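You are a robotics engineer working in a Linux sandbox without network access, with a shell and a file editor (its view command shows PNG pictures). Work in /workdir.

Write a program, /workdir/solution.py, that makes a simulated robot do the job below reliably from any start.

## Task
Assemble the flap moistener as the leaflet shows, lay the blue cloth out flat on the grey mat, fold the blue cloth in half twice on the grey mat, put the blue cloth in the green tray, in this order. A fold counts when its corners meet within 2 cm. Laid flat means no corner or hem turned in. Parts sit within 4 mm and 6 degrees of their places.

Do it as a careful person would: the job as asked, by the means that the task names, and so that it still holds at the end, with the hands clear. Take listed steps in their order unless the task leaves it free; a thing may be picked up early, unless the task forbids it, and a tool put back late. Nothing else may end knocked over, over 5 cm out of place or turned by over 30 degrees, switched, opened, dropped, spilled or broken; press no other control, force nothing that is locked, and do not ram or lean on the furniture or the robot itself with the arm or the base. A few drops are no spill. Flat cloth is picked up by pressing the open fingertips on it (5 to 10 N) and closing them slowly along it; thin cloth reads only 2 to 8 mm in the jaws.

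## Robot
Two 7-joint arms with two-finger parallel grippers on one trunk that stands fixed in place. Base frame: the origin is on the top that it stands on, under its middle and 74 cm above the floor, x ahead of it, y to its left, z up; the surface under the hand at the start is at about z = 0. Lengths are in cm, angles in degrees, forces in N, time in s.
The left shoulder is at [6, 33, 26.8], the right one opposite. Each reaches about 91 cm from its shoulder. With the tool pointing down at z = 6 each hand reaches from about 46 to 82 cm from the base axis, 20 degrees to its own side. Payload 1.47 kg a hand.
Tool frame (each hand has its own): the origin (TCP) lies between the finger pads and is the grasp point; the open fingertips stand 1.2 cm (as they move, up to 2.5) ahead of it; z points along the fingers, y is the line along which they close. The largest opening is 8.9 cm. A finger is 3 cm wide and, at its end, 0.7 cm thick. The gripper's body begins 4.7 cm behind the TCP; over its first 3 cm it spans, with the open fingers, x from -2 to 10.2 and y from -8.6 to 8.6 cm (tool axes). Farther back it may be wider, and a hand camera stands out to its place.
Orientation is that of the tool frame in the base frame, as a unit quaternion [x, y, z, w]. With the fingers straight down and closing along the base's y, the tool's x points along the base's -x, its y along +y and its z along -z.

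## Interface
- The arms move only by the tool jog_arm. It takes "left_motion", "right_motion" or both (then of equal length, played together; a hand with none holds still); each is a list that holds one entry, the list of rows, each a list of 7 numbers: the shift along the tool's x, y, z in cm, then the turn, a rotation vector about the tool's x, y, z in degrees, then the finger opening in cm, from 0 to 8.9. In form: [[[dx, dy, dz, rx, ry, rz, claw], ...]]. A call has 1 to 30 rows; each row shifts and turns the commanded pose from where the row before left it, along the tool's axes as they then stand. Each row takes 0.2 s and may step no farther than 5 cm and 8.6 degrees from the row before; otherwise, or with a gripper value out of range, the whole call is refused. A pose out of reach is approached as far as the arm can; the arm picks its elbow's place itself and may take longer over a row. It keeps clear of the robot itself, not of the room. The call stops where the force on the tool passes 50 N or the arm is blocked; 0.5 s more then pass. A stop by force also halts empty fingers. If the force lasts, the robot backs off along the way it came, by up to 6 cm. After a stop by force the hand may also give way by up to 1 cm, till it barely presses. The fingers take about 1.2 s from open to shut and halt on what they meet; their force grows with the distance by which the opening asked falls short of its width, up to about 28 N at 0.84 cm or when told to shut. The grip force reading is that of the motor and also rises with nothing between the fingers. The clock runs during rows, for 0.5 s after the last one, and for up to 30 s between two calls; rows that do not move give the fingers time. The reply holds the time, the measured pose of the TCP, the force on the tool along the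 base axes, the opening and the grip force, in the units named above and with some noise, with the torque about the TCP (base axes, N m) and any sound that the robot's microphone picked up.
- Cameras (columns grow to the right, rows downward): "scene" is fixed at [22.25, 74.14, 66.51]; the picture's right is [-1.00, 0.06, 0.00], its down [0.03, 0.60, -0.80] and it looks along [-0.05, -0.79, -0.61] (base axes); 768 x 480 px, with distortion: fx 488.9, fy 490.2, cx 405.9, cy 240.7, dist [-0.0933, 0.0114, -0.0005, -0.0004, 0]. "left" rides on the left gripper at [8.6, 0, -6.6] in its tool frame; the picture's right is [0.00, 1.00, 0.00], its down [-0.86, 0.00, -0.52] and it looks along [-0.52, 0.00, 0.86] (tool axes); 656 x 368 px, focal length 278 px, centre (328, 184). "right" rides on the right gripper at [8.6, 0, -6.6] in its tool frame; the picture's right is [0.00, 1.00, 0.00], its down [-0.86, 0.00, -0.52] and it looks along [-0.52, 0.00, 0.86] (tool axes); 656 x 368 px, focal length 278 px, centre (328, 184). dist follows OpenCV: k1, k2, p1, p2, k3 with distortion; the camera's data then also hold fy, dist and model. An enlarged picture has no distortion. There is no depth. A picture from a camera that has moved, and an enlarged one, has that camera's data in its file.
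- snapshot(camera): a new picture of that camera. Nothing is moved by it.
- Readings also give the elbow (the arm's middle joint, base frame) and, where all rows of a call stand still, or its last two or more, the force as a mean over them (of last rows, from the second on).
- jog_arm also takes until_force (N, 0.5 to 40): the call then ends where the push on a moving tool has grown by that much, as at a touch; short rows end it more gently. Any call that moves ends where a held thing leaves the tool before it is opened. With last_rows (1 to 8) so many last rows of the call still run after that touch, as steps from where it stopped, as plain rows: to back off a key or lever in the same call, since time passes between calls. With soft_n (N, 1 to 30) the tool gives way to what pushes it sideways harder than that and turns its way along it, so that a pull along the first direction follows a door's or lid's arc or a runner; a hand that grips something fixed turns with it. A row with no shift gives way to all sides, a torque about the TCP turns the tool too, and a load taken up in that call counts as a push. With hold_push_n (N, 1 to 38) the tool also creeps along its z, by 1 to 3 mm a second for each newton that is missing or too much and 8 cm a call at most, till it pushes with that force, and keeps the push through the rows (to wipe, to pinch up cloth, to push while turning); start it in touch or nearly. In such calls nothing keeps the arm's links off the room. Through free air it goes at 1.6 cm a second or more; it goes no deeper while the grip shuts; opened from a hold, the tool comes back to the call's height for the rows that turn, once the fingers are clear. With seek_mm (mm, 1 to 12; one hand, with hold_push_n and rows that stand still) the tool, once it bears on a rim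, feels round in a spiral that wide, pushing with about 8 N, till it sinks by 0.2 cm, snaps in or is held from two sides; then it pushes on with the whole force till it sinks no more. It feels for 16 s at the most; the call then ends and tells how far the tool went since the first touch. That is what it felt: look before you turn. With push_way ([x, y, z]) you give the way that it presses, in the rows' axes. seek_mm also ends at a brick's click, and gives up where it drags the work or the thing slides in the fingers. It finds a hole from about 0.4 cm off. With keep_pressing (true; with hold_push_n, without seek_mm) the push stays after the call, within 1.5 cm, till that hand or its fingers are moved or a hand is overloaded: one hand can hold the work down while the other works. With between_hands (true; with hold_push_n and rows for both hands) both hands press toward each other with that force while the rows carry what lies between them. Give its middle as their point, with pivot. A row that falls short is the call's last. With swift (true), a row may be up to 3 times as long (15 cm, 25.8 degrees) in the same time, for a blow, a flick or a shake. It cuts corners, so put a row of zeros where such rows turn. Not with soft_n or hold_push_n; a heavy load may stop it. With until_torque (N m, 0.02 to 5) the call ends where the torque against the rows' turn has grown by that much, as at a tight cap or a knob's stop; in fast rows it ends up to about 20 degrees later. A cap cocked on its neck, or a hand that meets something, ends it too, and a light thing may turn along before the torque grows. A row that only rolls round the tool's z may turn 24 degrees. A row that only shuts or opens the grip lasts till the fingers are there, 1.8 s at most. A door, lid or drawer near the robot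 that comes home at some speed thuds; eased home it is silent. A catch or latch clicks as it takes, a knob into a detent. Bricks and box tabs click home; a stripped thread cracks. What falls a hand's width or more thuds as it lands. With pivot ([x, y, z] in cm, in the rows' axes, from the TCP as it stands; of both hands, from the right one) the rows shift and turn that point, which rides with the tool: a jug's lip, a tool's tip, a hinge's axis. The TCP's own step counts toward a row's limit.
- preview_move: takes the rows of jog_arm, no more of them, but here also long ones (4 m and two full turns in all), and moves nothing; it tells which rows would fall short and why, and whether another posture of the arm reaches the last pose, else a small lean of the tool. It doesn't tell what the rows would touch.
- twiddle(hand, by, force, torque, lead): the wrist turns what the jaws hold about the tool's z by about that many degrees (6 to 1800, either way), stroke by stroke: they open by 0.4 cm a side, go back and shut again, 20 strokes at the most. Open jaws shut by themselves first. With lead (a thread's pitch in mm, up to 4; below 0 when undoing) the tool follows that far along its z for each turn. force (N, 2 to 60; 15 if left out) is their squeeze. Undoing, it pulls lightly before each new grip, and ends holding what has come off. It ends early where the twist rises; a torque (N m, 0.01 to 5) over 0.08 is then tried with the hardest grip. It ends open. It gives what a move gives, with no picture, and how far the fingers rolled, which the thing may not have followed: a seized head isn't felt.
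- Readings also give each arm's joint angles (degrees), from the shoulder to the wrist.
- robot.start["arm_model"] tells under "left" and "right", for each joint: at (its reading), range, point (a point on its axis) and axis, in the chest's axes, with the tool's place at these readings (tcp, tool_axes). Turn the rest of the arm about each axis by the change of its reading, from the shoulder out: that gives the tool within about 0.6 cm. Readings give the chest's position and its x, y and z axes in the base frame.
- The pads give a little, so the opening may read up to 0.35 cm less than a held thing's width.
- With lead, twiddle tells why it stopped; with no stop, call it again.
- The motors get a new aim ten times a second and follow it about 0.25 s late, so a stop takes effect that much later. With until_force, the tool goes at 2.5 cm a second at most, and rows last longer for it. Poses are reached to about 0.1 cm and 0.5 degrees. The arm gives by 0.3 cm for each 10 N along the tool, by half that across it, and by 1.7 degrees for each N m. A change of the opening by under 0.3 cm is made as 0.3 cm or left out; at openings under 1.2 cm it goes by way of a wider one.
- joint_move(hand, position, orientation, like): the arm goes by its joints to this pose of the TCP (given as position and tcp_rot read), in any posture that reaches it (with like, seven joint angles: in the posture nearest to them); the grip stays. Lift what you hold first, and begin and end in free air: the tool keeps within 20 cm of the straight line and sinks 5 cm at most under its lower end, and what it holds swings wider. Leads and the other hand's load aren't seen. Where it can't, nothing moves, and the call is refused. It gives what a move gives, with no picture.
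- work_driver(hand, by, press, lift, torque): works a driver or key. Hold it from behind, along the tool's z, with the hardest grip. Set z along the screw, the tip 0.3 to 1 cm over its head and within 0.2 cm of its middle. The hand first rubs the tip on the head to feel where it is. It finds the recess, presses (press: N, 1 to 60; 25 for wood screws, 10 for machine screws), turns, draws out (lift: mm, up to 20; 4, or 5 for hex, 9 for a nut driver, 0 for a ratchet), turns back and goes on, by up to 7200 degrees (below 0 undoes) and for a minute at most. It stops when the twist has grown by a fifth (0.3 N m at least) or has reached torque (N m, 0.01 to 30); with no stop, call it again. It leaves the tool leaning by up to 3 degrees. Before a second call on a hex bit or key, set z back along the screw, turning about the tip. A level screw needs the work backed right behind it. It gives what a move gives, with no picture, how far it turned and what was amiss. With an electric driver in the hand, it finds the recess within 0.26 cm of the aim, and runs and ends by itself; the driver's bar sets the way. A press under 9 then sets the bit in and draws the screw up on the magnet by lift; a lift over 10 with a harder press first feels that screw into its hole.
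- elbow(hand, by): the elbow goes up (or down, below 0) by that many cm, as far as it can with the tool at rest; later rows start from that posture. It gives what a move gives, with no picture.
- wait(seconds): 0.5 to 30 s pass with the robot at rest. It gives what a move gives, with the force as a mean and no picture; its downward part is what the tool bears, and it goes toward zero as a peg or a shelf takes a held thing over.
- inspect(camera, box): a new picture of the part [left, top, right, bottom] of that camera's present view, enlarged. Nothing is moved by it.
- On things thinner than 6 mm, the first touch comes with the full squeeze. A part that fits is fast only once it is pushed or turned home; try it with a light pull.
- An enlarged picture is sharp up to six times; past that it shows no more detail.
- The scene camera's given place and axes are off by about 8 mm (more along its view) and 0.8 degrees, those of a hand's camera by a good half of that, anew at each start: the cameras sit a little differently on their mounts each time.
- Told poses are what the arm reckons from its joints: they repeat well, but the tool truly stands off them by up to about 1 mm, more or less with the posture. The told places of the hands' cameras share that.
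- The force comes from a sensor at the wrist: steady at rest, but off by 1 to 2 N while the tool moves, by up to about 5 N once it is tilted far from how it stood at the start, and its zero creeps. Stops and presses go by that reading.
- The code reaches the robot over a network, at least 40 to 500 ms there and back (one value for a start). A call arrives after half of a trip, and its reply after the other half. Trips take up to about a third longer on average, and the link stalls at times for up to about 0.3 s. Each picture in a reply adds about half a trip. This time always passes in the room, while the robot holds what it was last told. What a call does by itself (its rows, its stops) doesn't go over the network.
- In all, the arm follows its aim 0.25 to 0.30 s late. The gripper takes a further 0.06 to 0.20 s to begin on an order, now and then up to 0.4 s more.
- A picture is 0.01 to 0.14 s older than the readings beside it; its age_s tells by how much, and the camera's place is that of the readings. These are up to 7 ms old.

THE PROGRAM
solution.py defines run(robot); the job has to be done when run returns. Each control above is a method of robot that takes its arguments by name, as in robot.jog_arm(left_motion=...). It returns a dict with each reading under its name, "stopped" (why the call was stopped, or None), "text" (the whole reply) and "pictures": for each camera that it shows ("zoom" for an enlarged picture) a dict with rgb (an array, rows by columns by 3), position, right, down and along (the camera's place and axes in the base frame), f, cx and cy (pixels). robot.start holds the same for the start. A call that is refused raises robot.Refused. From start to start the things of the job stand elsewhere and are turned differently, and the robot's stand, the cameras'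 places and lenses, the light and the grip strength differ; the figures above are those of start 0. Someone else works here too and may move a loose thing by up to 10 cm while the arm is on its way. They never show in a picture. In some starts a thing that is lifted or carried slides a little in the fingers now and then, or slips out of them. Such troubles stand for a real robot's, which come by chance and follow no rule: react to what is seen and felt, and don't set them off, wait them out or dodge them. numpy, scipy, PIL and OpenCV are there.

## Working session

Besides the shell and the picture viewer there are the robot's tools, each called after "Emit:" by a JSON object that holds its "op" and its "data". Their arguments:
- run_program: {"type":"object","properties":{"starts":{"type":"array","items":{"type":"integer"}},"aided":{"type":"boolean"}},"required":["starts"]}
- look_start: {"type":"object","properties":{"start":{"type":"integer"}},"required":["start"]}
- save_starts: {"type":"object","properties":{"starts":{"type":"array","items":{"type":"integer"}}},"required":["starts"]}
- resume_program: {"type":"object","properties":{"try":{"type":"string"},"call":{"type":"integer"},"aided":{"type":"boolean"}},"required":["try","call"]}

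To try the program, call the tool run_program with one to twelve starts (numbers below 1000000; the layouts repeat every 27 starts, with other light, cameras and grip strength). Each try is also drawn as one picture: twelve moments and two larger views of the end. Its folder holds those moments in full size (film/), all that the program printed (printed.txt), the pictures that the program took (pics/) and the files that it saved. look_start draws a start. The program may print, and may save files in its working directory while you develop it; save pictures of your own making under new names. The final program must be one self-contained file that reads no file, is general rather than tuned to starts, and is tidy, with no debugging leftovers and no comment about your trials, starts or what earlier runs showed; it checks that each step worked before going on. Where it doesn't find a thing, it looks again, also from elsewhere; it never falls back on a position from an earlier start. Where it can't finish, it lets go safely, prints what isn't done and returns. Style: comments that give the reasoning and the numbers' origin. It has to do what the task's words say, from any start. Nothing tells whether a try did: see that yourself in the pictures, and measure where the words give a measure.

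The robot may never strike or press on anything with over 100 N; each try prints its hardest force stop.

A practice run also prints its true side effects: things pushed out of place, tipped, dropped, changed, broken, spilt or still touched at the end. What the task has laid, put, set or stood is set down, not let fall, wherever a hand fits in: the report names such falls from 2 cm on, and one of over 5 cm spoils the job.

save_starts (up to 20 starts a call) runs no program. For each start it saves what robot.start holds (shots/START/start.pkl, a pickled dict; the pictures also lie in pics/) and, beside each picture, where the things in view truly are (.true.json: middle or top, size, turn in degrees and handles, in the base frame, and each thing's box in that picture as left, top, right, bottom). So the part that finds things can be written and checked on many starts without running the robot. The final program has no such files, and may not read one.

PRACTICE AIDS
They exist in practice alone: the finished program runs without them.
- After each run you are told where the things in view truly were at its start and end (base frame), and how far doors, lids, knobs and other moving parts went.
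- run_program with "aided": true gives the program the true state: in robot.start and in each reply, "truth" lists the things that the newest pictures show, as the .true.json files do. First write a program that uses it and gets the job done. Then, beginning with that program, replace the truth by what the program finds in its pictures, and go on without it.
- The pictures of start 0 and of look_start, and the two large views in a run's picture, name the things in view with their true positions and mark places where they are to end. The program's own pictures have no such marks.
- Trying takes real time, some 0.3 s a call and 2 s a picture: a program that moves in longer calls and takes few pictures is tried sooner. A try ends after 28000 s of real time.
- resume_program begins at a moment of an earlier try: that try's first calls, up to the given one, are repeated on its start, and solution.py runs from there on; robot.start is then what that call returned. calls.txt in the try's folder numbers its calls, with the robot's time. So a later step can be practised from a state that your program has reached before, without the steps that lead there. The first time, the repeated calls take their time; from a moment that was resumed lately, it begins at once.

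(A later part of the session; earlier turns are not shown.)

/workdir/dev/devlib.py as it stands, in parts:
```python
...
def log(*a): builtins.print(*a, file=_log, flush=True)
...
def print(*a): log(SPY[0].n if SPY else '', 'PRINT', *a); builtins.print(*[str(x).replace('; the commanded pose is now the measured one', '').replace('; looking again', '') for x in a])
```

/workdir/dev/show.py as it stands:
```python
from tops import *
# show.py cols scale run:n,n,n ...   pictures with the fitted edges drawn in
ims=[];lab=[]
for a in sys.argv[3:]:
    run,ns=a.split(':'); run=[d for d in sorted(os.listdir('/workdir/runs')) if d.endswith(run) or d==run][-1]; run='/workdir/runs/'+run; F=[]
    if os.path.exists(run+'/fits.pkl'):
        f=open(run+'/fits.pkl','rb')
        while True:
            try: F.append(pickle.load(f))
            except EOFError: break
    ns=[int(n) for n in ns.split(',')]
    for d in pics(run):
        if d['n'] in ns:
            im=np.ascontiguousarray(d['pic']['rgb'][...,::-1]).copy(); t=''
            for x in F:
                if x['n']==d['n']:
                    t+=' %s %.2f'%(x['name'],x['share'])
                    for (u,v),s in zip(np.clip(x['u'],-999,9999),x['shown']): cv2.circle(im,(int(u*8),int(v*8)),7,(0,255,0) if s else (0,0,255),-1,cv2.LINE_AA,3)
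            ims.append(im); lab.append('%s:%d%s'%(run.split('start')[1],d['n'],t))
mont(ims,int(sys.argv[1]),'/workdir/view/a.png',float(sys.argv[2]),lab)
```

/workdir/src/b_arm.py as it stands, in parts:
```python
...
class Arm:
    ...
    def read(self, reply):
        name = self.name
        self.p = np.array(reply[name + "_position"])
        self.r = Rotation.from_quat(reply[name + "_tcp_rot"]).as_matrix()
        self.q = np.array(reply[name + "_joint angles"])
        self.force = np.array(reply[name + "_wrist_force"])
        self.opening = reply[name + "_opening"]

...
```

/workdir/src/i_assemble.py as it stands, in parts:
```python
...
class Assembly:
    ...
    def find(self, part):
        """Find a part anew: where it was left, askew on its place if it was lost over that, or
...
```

```bash
cd /workdir/dev; python3 cl.py 074_start22 | cut -c1-210 | sed -n '1,60p' | grep -v "not to be seen" ; sed -n '890,896p' ../runs/074_start22/spy.txt | cut -c1-330
```

```text
== 074_start22
 | CLOTH BEGINS 261.6
144 A0.23 long 21 | p r 0.3 | trail (33s)
166 A0.42 long 30 | p r 0.7 | trail
179 A0.48 long 29 sides [27.0 18.6 17.9 28.3] cut [0.8 4.5 0.1 4.3] over 12.7 T0.48 | p r 0.3 | trail
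196 A0.48 long 31 sides [19.3 14.9 31.7 18.5] cut [0.6 0.3 1.0 2.2] over 14.5 T0.49 | p l 0.3 r 0.2 | stretch 28.9 | spread38FT
222 A0.57 long 38 | p l 0.2 r 0.2 | stretch 20.5 | spread28FT
242 A0.73 long 35 | p l 0.2 r 0.2 | stretch 26.6 | spread28FT
258 A0.97 long 40 sides [27.6 28.5 28.5 27.9] cut [0.4 0.8 1.4 0.6] over 25.5 T0.96 | ## flat 3:up 1.5/2.3/1.1 | cure [34. -10.] cut 0.9 True | cure [53. 12.] cut 1.5 True
272 A0.99 long 40 sides [27.8 28.8 28.6 28.1] cut [0.4 0.5 0.7 0.6] over 25.8 T0.97 | ## flat | plan_next 1.1 (7s) | slide [33. 10.] -> [21. -13.] by -3
281 A0.99 long 40 sides [28.4 29.0 28.5 27.6] cut [0.4 0.6 0.8 0.7] over 0.5 T0.97 | ## flat | plan_next 0.2 (8s) | slide [21. -13.] -> [21. -13.] by 4
291 A1.00 long 40 sides [27.9 28.9 28.9 28.5] cut [0.4 0.5 0.8 0.6] over 0.0 T0.98 | ## flat | plan_next 0.2 | p l 0.2 r 0.2 | halve bed [21. -10.] 45
307 A0.50 long 32 sides [28.7 14.6 28.1 14.0] cut [1.0 0.7 0.0 -0.0] over -2.4 T0.49 | ## folds 1 carried 0 ways [-135] misfit 0.4 D 0.5 (xy 0.3) 0.6 (xy 0.6) | plan_next -2.5 | slide [21. -11.] -> [24. -13.] b
316 A0.51 long 32 sides [28.9 14.8 28.8 14.0] cut [0.7 0.8 0.3 0.1] over 1.4 T0.5 | ## folds 1 carried 0 ways [-135] misfit 0.7 D 0.5 (xy 0.4) 0.6 (xy 0.6) | plan_next -0.0 | p l 0.4 r 0.3 | left_behind False z
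333 A0.25 long 21 sides [14.3 14.5 14.2 14.2] cut [0.5 0.3 0.3 0.3] over -5.8 T0.26 | ## folds 2 carried 0 ways [-133, 137] misfit 0.3 D 4.1 xy 3.8 | stroke K True
341 A0.25 long 20 sides [14.2 14.3 14.1 14.3] cut [0.6 0.2 0.2 0.3] over -5.7 T0.26 | ## folds 2 carried 0 ways [-143, 126] misfit 0.2 D 2.1 xy 1.6 | plan_next 1.9 | p r 0.3 | carry
356 A0.29 long 21 | ## folds 2 carried 1 ways [-143, 127] misfit 7.8 D 11.9 xy 11.9 | !the right hand does not catch the cloth
378 A0.30 long 23 | !has been moved
389 A0.30 long 23 | p r 0.2 | trail
404 A0.29 long 25 | p l 0.2 | trail
417 A0.33 long 37 | p l 0.2 r 0.7 | !stopped in row 16 (left hand): the arm was blocked (forearm on something outside); the commanded pose is now the measured one
450 A0.22 long 22 | p l 0.3 | trail
464 A0.44 long 35 | p l 0.2 r 0.8 | !stopped in row 18 (left hand): the arm was blocked (forearm on something outside); the commanded pose is now the measured one
498 A0.20 long 26 | p l 0.1 | trail
524 A0.42 long 34 | spread38FF | p l 0.2 | trail
536 A0.50 long 35 sides [27.7 20.9 25.6 10.4] cut [0.4 1.6 3.2 -0.4] over 3.0 T0.5 | p l 0.2 r 0.2 | !the right arm cannot reach its aim
560 A0.38 long 36 | p l 0.3 r 0.4 | stretch 34.8 | spread38FT
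577 A0.52 long 37 sides [30.1 50.9 11.1 27.7] cut [1.3 3.0 11.7 0.5] over 26.0 T0.52 | p l 0.1 r 0.2 | !stopped in row 14 (left hand): the held thing left the tool; the commanded pose is now the measured one
606 A0.56 long 37 | p l 0.2 r 0.2 | stretch 37.4 | spread38FT
624 A0.42 long 37 | p l 0.2 r 0.2 | stretch 19.1 | spread28FT
641 A0.57 long 33 | p l 0.2 r 0.2 | stretch 24.9 | spread28FT
657 A0.96 long 40 sides [27.8 28.3 27.7 27.6] cut [-0.2 1.8 0.5 1.9] over 24.6 T0.95 | ## flat 1:pleat 2.0/2.0/0.1 3:pleat 1.8/2.2/1.0 | cure [32. -9.] cut 1.8 True | cure [32. 31.] cut 2.0 True (13s)
676 A0.53 long 30 sides [25.5 16.8 22.4 28.7] cut [0.1 1.4 1.2 7.2] over 19.8 T0.55 | p l 0.2 | trail
687 A0.63 long 32 | p l 0.2 r 0.2 | stretch 30.1 | spread38FT
703 A0.43 long 32 | p l 0.3 r 0.2 | stretch 27.6 | spread28FT
721 A0.72 long 34 | p l 0.2 r 0.3 | stretch 27.1 | spread28FT
738 A0.70 long 35 | p l 0.2 r 0.3 | stretch 26.7 | spread28FT
754 A0.68 long 34 | p l 0.2 r 0.2 | stretch 26.5 | spread28FT
773 A0.70 long 34 | p l 0.2 | trail
786 A0.38 long 35 | p l 0.3 r 0.2 | stretch 35.3 | spread38FT
802 A0.55 long 39 | p l 0.3 r 0.2 | !does not come taut
831 A0.38 long 39 | p l 0.2 r 0.2 | stretch 40.8 | !the hands have no room to lay the cloth
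858 A0.32 long 36 | p l 0.2 r 0.3 | !stopped in row 10 (left hand): the held thing left the tool; the commanded pose is now the measured one
890 5705 2827.5 jog_arm {} L13 p[9.46, 12.42, 28.24] f[0.2, 0.6, 0.3] o0.21 q[62, -51, 1, 147, 13, 90, -26] R13 p[9.09, -17.87, 28.21] f[1.0, -1.0, -0.4] o0.21 q[-46, 81, 156, 151, -24, 106, 32] hardest press of base, trunk or arm so far: 79 N stops so far: 4
891 5712 2831.1 jog_arm {'until_force': 2.5} L10 p[9.5, 16.15, 28.29] f[0.0, -1.8, 0.3] o0.21 q[61, -59, 0, 150, 11, 95, -28] R10 p[9.12, -21.56, 28.22] f[0.9, 1.3, -0.2] o0.21 q[-55, 85, 162, 154, -18, 110, 26] hardest press of base, trunk or arm so far: 79 N stops so far: 4 stopped in row 10 (left hand): the force on the tool 
892 5726 2837.5 jog_arm {} L24 p[38.94, 15.27, 3.11] f[-1.4, -0.2, 4.4] o0.21 q[49, 6, -20, 148, 5, 25, -65] R24 p[39.04, -20.7, 3.11] f[0.9, 0.1, 1.1] o0.21 q[-71, 79, 90, 145, -83, 80, -15] hardest press of base, trunk or arm so far: 79 N stops so far: 4
893 5731 2840.5 jog_arm {} L1 p[39.0, 15.24, 3.15] f[0.1, 0.2, 0.7] o2.99 q[49, 6, -20, 148, 4, 25, -65] R1 p[39.03, -20.69, 3.07] f[0.9, -0.9, -0.2] o2.99 q[-71, 79, 89, 145, -83, 80, -15] hardest press of base, trunk or arm so far: 79 N stops so far: 4
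894 5734 2842.7 jog_arm {} L5 p[29.0, 15.57, 14.47] f[-0.1, 0.6, 0.2] o3.8 q[49, -30, -12, 159, -8, 51, -46] R5 p[29.12, -20.88, 14.54] f[0.9, -0.9, -0.2] o3.8 q[-82, 80, 119, 157, -59, 91, -10] hardest press of base, trunk or arm so far: 79 N stops so far: 4
895 5765 2866.2 jog_arm {} L8 p[13.7, 4.02, 35.9] f[0.1, 0.4, 0.4] o3.8 q[58, -35, 11, 125, 6, 88, -7] hardest press of base, trunk or arm so far: 79 N stops so far: 4
896 5798 2891.1 jog_arm {} L2 p[21.0, 6.95, 35.89] f[0.2, 0.8, 0.4] o3.8 q[51, -34, 5, 125, 3, 88, -4] hardest press of base, trunk or arm so far: 79 N stops so far: 4
```

```bash
cd /workdir/dev; sed -n '342,356p' ../runs/074_start22/spy.txt | cut -c1-190; echo; sed -n '665,676p' ../runs/074_start22/spy.txt | cut -c1-230; echo;  sed -n '518,530p' ../runs/074_start12/spy.txt | cut -c1-190; python3 show.py 3 0.6 074_start22:341,348,356 074_start12:524,530 074_start22:676 2>&1 | tail -1
```

```text
342 3095 1083.3 jog_arm {} R8 p[55.81, -46.18, 36.65] f[0.0, -0.5, -0.6] o8.88 q[4, -11, -15, 113, -13, 54, 25]
343 3096  snapshot {'camera': 'right'}
344 3102 1090.5 jog_arm {} L10 p[40.56, 12.93, 36.04] f[-0.1, -0.3, -0.2] o8.83 q[29, -15, 0, 111, 0, 83, 0]
345 3105 1095.0 jog_arm {} R16 p[21.3, -13.42, 11.41] f[-0.1, -0.4, -0.4] o3.52 q[44, -37, 9, 169, 6, 47, 11]
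346 3107 1097.0 jog_arm {} R3 p[21.38, -13.58, 4.95] f[-0.2, -0.7, -0.4] o3.52 q[45, -22, 7, 173, 9, 28, 7]
347 3112 1100.2 jog_arm {'until_force': 3} R11 p[21.43, -13.49, 2.82] f[0.3, -0.3, 1.2] o3.52 q[45, -15, 7, 173, 10, 21, 6] stopped in row 10 (right hand): the force on the tool changed by a
348 3114  snapshot {'camera': 'right'}
349 3127 1104.8 jog_arm {'hold_push_n': 8} R12 p[20.68, -12.32, 2.72] f[1.4, -1.5, 6.3] o0.37 q[54, -14, -1, 173, 26, 20, -7]
350 3137 1108.2 jog_arm {} R10 p[16.07, -6.36, 17.93] f[0.1, -0.7, -0.1] o0.23 q[51, -36, 17, 156, 11, 59, 22]
351 3147 1112.3 jog_arm {} R14 p[51.39, -36.23, 20.86] f[-0.1, -0.3, -0.5] o0.23 q[22, -1, -26, 122, 0, 59, -40]
352 3162 1118.3 jog_arm {} R24 p[64.05, -52.92, 3.25] f[0.1, -0.1, 0.3] o0.23 q[0, 44, -24, 90, 21, 49, -68]
353 3166 1120.3 jog_arm {} R1 p[64.04, -52.98, 3.2] f[0.5, -0.2, 1.0] o2.97 q[0, 44, -24, 90, 21, 49, -68]
354 3169 1122.2 jog_arm {} R1 p[63.97, -53.03, 7.23] f[0.0, -0.5, -0.2] o3.75 q[0, 40, -25, 90, 19, 54, -67]
355 3170 1125.6 jog_arm {} R9 p[58.64, -53.87, 36.23] f[-0.1, 0.0, -0.1] o8.88 q[-16, 18, -19, 75, 30, 89, -96]
356 3171  inspect {'camera': 'right', 'box': [160, 52, 498, 242]}

665 4545 2111.3 joint_move {} L0 p[40.6, 13.0, 36.0] f[0.3, 0.1, -0.3] o6.21 q[30, -15, 0, 110, 0, 84, 0] hardest press of base, trunk or arm so far: 79 N stops so far: 4
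666 4550 2117.1 jog_arm {} L10 p[5.87, -7.01, 35.99] f[0.3, 0.6, -0.2] o6.21 q[55, -17, 28, 110, 8, 85, -7] hardest press of base, trunk or arm so far: 79 N stops so far: 4
667 4551 2119.1 joint_move {} L0 p[6.0, -6.97, 36.02] f[0.3, 0.4, -0.2] o6.21 q[87, -15, 2, 111, 0, 83, 0] hardest press of base, trunk or arm so far: 79 N stops so far: 4
668 4555 2126.4 jog_arm {} R26 p[32.43, 25.03, 9.71] f[0.5, -0.5, 0.1] o1.31 q[44, 44, 29, 80, -22, 61, -102] hardest press of base, trunk or arm so far: 79 N stops so far: 4
669 4556 2128.1 jog_arm {} R2 p[32.43, 24.93, 5.22] f[0.4, 0.0, 0.3] o1.31 q[43, 45, 28, 86, -24, 51, -101] hardest press of base, trunk or arm so far: 79 N stops so far: 4
670 4559 2131.4 jog_arm {'until_force': 3} R11 p[32.47, 24.83, 2.67] f[0.4, -0.3, 0.4] o1.31 q[43, 48, 27, 86, -25, 48, -100] hardest press of base, trunk or arm so far: 79 N stops so far: 4 stopped in row 10 (right hand): the for
671 4564 2138.0 jog_arm {'hold_push_n': 4} R27 p[32.49, 27.19, 2.33] f[0.1, -0.4, 4.2] o5.41 q[49, 54, 26, 73, -25, 57, -100] hardest press of base, trunk or arm so far: 79 N stops so far: 4
672 4565 2140.1 jog_arm {} R3 p[32.4, 27.0, 8.95] f[0.4, -0.4, 0.0] o6.16 q[47, 48, 28, 73, -23, 63, -101] hardest press of base, trunk or arm so far: 79 N stops so far: 4
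673 4569 2147.8 jog_arm {} R30 p[45.78, -41.19, 35.82] f[0.8, -0.7, 0.0] o6.16 q[-2, -13, -7, 109, -2, 84, -2] hardest press of base, trunk or arm so far: 79 N stops so far: 4
674 4570 2149.3 jog_arm {} R1 p[44.69, -43.22, 36.12] f[0.6, -0.3, 0.2] o6.16 q[-4, -15, -9, 110, -2, 84, 2] hardest press of base, trunk or arm so far: 79 N stops so far: 4
675 4571 2152.6 jog_arm {} L10 p[27.88, 13.67, 36.51] f[-0.1, 0.2, 0.2] o8.88 q[58, -57, -6, 145, -16, 70, 26] hardest press of base, trunk or arm so far: 79 N stops so far: 4
676 4572  snapshot {'camera': 'left'}

518 4068  snapshot {'camera': 'right'}
519 4074 1629.9 jog_arm {} R17 p[23.33, -7.46, 11.41] f[-1.1, 0.7, -1.1] o3.51 q[21, -25, 35, 157, 20, 45, -1] hardest press of base, trunk or arm so far: 158 N stops so far: 3
520 4076 1631.7 jog_arm {} R3 p[23.45, -7.53, 4.98] f[-0.4, 0.7, -0.5] o3.51 q[19, -11, 38, 161, 19, 28, -1] hardest press of base, trunk or arm so far: 158 N stops so far: 3
521 4080 1634.6 jog_arm {'until_force': 3} R11 p[23.46, -7.45, 2.79] f[0.0, 0.8, 0.5] o3.51 q[16, -4, 40, 162, 14, 21, 2] hardest press of base, trunk or arm so far: 158 N stops so far: 3 st
522 4081  snapshot {'camera': 'right'}
523 4091 1638.9 jog_arm {'hold_push_n': 8} R12 p[22.57, -6.38, 2.74] f[1.0, 0.0, 5.5] o1.11 q[19, -3, 37, 161, 32, 22, -13] hardest press of base, trunk or arm so far: 158 N stops so far: 3
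524 4101 1641.9 jog_arm {} R10 p[17.47, -0.96, 17.98] f[-0.4, 0.7, -0.7] o1.05 q[26, -29, 41, 146, 22, 58, 9] hardest press of base, trunk or arm so far: 158 N stops so far: 3
525 4111 1646.0 jog_arm {} R15 p[46.33, -41.28, 20.68] f[-0.6, 0.6, -0.6] o1.05 q[-6, -9, -5, 130, -1, 58, -49] hardest press of base, trunk or arm so far: 158 N stops so far: 3
526 4128 1652.0 jog_arm {} R25 p[59.62, -57.45, 3.14] f[-3.4, 2.5, 5.9] o1.05 q[-18, 37, -7, 98, 6, 45, -67] hardest press of base, trunk or arm so far: 158 N stops so far: 3
527 4133 1654.5 jog_arm {} R1 p[59.61, -57.43, 3.18] f[-0.5, 0.3, -0.4] o2.91 q[-17, 37, -7, 98, 6, 44, -67] hardest press of base, trunk or arm so far: 158 N stops so far: 3
528 4137 1656.3 jog_arm {} R1 p[59.57, -57.53, 6.86] f[-0.1, 0.6, -0.7] o3.84 q[-17, 33, -7, 97, 5, 49, -67] hardest press of base, trunk or arm so far: 158 N stops so far: 3
529 4139 1659.1 jog_arm {} R8 p[52.37, -56.68, 36.01] f[-0.1, -0.2, -1.0] o8.85 q[-28, 0, -8, 101, 23, 71, -71] hardest press of base, trunk or arm so far: 158 N stops so far: 3
530 4140  inspect {'camera': 'right', 'box': [155, 50, 496, 241]}
```

View /workdir/view/a.png

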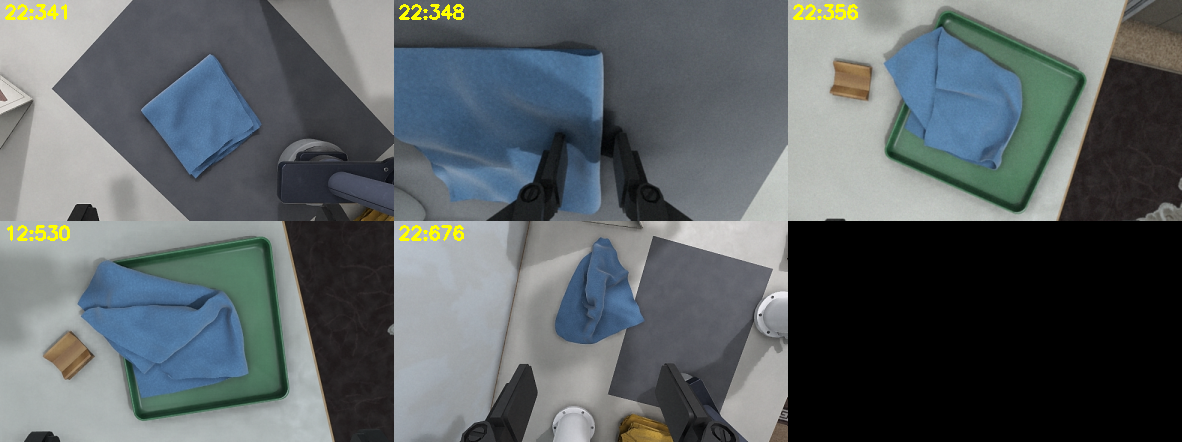

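```bash
cd /workdir/dev; cat show.py | head -20; grep -n "158 N" ../runs/074_start12/spy.txt | head -1 | cut -c1-500;  python3 cl.py 074_start12 | cut -c1-230 | grep -n "folds 2"
```

```text
from tops import *
# show.py cols scale run:n,n,n ...   pictures with the fitted edges drawn in
ims=[];lab=[]
for a in sys.argv[3:]:
    run,ns=a.split(':'); run=[d for d in sorted(os.listdir('/workdir/runs')) if d.endswith(run) or d==run][-1]; run='/workdir/runs/'+run; F=[]
    if os.path.exists(run+'/fits.pkl'):
        f=open(run+'/fits.pkl','rb')
        while True:
            try: F.append(pickle.load(f))
            except EOFError: break
    ns=[int(n) for n in ns.split(',')]
    for d in pics(run):
        if d['n'] in ns:
            im=np.ascontiguousarray(d['pic']['rgb'][...,::-1]).copy(); t=''
            for x in F:
                if x['n']==d['n']:
                    t+=' %s %.2f'%(x['name'],x['share'])
                    for (u,v),s in zip(np.clip(x['u'],-999,9999),x['shown']): cv2.circle(im,(int(u*8),int(v*8)),7,(0,255,0) if s else (0,0,255),-1,cv2.LINE_AA,3)
            ims.append(im); lab.append('%s:%d%s'%(run.split('start')[1],d['n'],t))
mont(ims,int(sys.argv[1]),'/workdir/view/a.png',float(sys.argv[2]),lab)
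511:511 4052 1598.3 jog_arm {} L20 p[20.58, 6.01, 7.96] f[-1.3, -0.5, 0.6] o1.53 q[105, -30, -53, 166, 128, 3, -33] the left forearm leant on something, up to 159 N hardest press of base, trunk or arm so far: 158 N stops so far: 2 stopped in row 3 (left hand): the arm was blocked (forearm on something outside); the commanded pose is now the measured one
18:363 A0.26 long 21 sides [15.0 15.7 13.6 14.4] cut [0.6 0.9 0.3 1.1] over -1.8 T0.27 | ## folds 2 carried 0 ways [-133, 139] misfit 1.6 D 5.4 xy 5.4 | stroke K True
19:372 A0.26 long 21 sides [15.1 15.7 13.6 14.5] cut [0.5 0.9 0.4 0.9] over -1.6 T0.27 | ## folds 2 carried 0 ways [-135, 135] misfit 1.6 D 5.3 xy 5.2 | p r 0.2 | trail
28:516 A0.25 long 20 sides [14.4 14.1 14.7 14.2] cut [0.4 0.0 0.4 0.3] over -1.4 T0.26 | ## folds 2 carried 0 ways [-135, 135] misfit 0.5 D 4.3 xy 4.0 | stroke K False | plan_next 1.8 | p r 1.1 | carry
29:530 A0.33 long 26 | ## folds 2 carried 1 ways [-142, 129] misfit 13.4 D 15.4 xy 15.4 | p r 0.2 | !stopped in row 6 (right hand): the held thing left the tool; the commanded pose is now the measured one
```

```bash
cd /workdir/dev; cat > carries.py <<'EOF'
import re,sys,glob
for d in sorted(sum((glob.glob('/workdir/runs/%s_start*'%r) for r in sys.argv[1:]),[])):
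    try: L=open(d+'/log.txt').read().split('\n'); S={int(l.split()[0]):l for l in open(d+'/spy.txt') if l.split()[0].isdigit()}
    except FileNotFoundError: continue
    for i,l in enumerate(L):
        if re.match(r'\d+ carry',l):
            n=int(next(x for x in L[i::-1] if re.match(r'\d+ pinch',x)).split()[0])
            b=next((x for x in L[i::-1] if '## folds' in x),''); a=next((x for x in L[i:] if '## folds' in x),'')
            o=[re.findall(r' o([\d.]+) q',S[k])[0] for k in range(n,n+4) if ' o' in S[k] and re.findall(r' o([\d.]+) q',S[k])]
            print(d.split('/')[-1],n,o,re.findall(r' f(\[.*?\]) o.* q(\[.*?\])',S[n])[0],b[b.find('misfit'):],'->',a[a.find('misfit'):])
EOF
python3 carries.py 069 070 071 072 073 074
```

```text
071_start0 261 ['0.64', '0.36', '0.36', '0.36'] ('[-0.4, -1.8, 6.2]', '[28, 22, 28, 133, -13, 19, 65]') misfit 1.0 D 3.7 xy 3.7 -> misfit 0.4 D 2.1 xy 2.0
071_start13 319 ['0.49', '0.29', '0.29', '0.29'] ('[0.1, 1.3, 7.0]', '[44, 45, 21, 85, -22, 61, 72]') misfit 0.4 D 15.5 xy 15.5 -> misfit 2.1 D 16.1 xy 16.1
071_start15 504 ['0.48', '0.4', '0.4', '0.4'] ('[1.5, -1.0, 5.8]', '[44, 37, 14, 104, -6, 30, 59]') misfit 0.6 D 1.9 xy 1.5 -> misfit 0.3 D 1.7 xy 0.6
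071_start20 468 ['1.05', '1.05', '1.05', '1.05'] ('[-0.3, 3.0, 6.5]', '[38, 49, 31, 84, -31, 63, 76]') misfit 0.9 D 1.9 xy 1.7 -> misfit 12.2 D 14.8 xy 14.8
071_start3 456 ['0.76', '0.36', '0.36', '0.36'] ('[2.9, -1.6, 7.3]', '[45, -5, 9, 164, 30, 22, -18]') misfit 0.9 D 10.4 xy 10.4 -> misfit 1.9 D 3.6 xy 3.5
071_start3 636 ['0.48', '0.48', '0.48', '0.48'] ('[2.7, -2.1, 9.3]', '[35, -6, 23, 164, 33, 22, -17]') misfit 0.3 D 2.5 xy 2.1 -> misfit 1.5 D 2.0 xy 1.9
074_start12 523 ['1.11', '1.05', '1.05', '1.05'] ('[1.0, 0.0, 5.5]', '[19, -3, 37, 161, 32, 22, -13]') misfit 0.5 D 4.3 xy 4.0 -> misfit 13.4 D 15.4 xy 15.4
074_start17 240 ['0.33', '0.29', '0.29', '0.33'] ('[2.4, 0.3, 10.0]', '[24, 28, 29, 122, -17, 24, 63]') misfit 0.4 D 2.9 xy 2.1 -> misfit 0.5 D 3.3 xy 2.5
074_start17 448 ['0.4', '0.4', '0.4', '0.4'] ('[1.2, -1.6, 6.1]', '[21, 28, 30, 123, -18, 24, 63]') misfit 0.7 D 2.1 xy 0.9 -> misfit 0.7 D 2.8 xy 1.8
074_start17 481 ['0.44', '0.44', '0.44', '0.44'] ('[1.9, -2.8, 3.8]', '[18, -7, -63, 158, -2, 32, -55]') misfit 0.8 D 2.3 xy 1.9 -> misfit 0.5 D 2.7 xy 1.9
074_start22 349 ['0.37', '0.23', '0.23', '0.23'] ('[1.4, -1.5, 6.3]', '[54, -14, -1, 173, 26, 20, -7]') misfit 0.2 D 2.1 xy 1.6 -> misfit 7.8 D 11.9 xy 11.9
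074_start24 272 ['0.35', '0.35', '0.35', '0.35'] ('[-0.1, 2.5, 7.4]', '[48, 30, 13, 110, -15, 49, 69]') misfit 0.7 D 2.3 xy 1.9 -> misfit 0.6 D 1.9 xy 1.8
074_start26 285 ['0.65', '0.29', '0.29', '0.43'] ('[-1.6, 0.3, 6.4]', '[43, 25, 19, 120, -29, 39, 28]') misfit 0.6 D 2.3 xy 1.4 -> misfit 1.0 D 3.2 xy 2.8
074_start26 641 ['0.43', '0.43', '0.43', '0.43'] ('[-2.3, -0.9, 7.2]', '[69, 25, -6, 118, -11, 37, 20]') misfit 0.5 D 2.3 xy 2.2 -> misfit 0.9 D 3.0 xy 3.0
074_start9 307 ['0.4', '0.4', '0.4', '0.4'] ('[0.2, -1.5, 5.6]', '[32, 23, 25, 130, -12, 20, 67]') misfit 0.6 D 3.1 xy 3.1 -> misfit 0.4 D 2.3 xy 2.2
```

```bash
cd /workdir; cd dev; cat go.sh last.sh fl.py | cut -c1-240; sed -n 1,200p exp32.py | cut -c1-200 | tail -22
```

```text
#!/bin/bash
# go.sh exp.py 'overrides'
cd /workdir; echo -e "$2" > /tmp/over.py; dev/build.sh dev/clothlog.py dev/state.py dev/fl.py dev/$1 /tmp/over.py dev/tail.py
#!/bin/bash
cd /workdir; for R in $(ls runs | tail -${1:-1}); do echo "== $R"; grep -v "look truth\|release\|look area" runs/$R/log.txt | sed -e 's/ \[\[.*//' -e 's/\[ */[/g' -e 's/  */ /g' | cut -c1-200; done; cp runs/$R/peek.png view/a.png; date
def K(): return np.array(SPY[0].T['blue cloth']['own_corners'])
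def report(tag, folds):
    k = K(); D = np.linalg.norm(k[:, None] - k[None], axis=2); X = np.linalg.norm(k[:, None, :2] - k[None, :, :2], axis=2)
    if folds == 2: log('  ##', tag, 'D %.1f xy %.1f' % (D.max(), X.max()), k.tolist())
    else:
        ps = min((((0, 1), (2, 3)), ((0, 3), (1, 2))), key=lambda ps: D[ps[0]] + D[ps[1]]); log('  ##', tag, 'D', *['%.1f (xy %.1f)' % (D[p], X[p]) for p in ps], k.tolist())
def start_job(robot):
    robot, rig, mat = resumed(robot)
    t = rig.obstacles['tray']; t.__class__ = Tray
    return Folder(rig, mat, np.mean(robot.T['blue cloth']['own_corners'], axis=0))
PEEKS = []
def keep(im, tag):
    im = cv2.resize((255 * (im[..., ::-1] / 255.) ** 0.6).astype(np.uint8), (384, 240), interpolation=cv2.INTER_AREA); cv2.putText(im, tag, (4, 18), 0, 0.6, (0, 255, 255), 2)
    PEEKS.append(im); n = 4; rows = [np.hstack((PEEKS + [im * 0] * n)[i:i + n]) for i in range(0, len(PEEKS), n)]; cv2.imwrite('peek.png', np.vstack(rows))
Kc = K
    pic = rig.robot.snapshot(camera='scene')['pictures']['scene']; P = (at(mid, 3) - pic['position']); u = np.array([P @ pic['right'], P @ pic['down']]) / (P @ pic['along']) * pic['f'] + (pic['cx'], p
    BOX[:] = [[int(u[0] - 120), int(max(u[1] - 85, 0)), int(u[0] + 120), int(max(u[1] - 85, 0) + 150)]]
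    t = left_of(d) * V.get('sense', 1); ac, ah = job.arms; hang = 12.0
    gc = ridge_at(C + d * V['sc'] - t * V.get('err', 0), left_of(d), V['oc']); gh = ridge_at(H - d * V['sh'] - t * V.get('err', 0), left_of(d), V['oh']); grips = {ac: gc, ah: gh}
    sides = {ac: heading(-d), ah: heading(d)}; leans = {ac: -d * V['lc'], ah: d * V['lh']}
    def station(shift, z, tilt=0, op=False): return {a: tip_pose(at(g.hold() + shift, z), sides[a], g.opening if op else 0, leans[a] + t * tilt) for a, g in grips.items()}
    poses = [station(0, 9, 0, True), station(0, 0, 0, True)]
    job.planner.approach(poses); downs = poses[1]
    rig.move_both([{arm: (p + 2.5 * UP, r, claw) for arm, (p, r, claw) in downs.items()}])
    for arm in downs: job.touch(arm, downs[arm][0])
    for group in V['order']:
        arms = [dict(c=ac, h=ah)[x] for x in group]
        rig.jog({a: grips[a].closing(a.aim_p, a.aim_r, a.claw) for a in arms}, hold_push_n=V['push']); stage(job, 'shut ' + group, C, d, arms[-1])
    log('openings', ac.opening, ah.opening)
    job.lead([station(0, 8), station(0, hang + 5)], 2.0); stage(job, 'hang', C, d); log(ac.force, ah.force)
    for i, (low, tilt) in enumerate(V['lays']):
        end = t * 6
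        lay = [station(end - t * b, z, tilt * k) for b, z, k in ((hang + 5, hang + 4, 0), (hang + 4, hang + .5, 0), (hang - 3, hang - 4, 0.3), (.45 * hang, .55 * hang, 0.5), (3, max(4.5, low + 1), 0.8
        job.lead(([station(end, 8), station(end - t * 6, hang + 5)] if i else []) + lay, 2.0); stage(job, 'laid %s %s' % (low, tilt), C, d)
    rig.jog({a: rig.line((a.aim_p, a.aim_r, 0), (a.aim_p, a.aim_r, 2.0), count=4) + [(a.aim_p, a.aim_r, 2.0)] * 2 for a in job.arms})
    for a in job.arms: a.busy = False
    rig.move_both([{a: (a.aim_p - 5 * a.aim_r[:, 2], a.aim_r, 2.0) for a in job.arms}], 1.5); stage(job, 'free', C, d); job.centre = mid; job.begin([d, -t])
```

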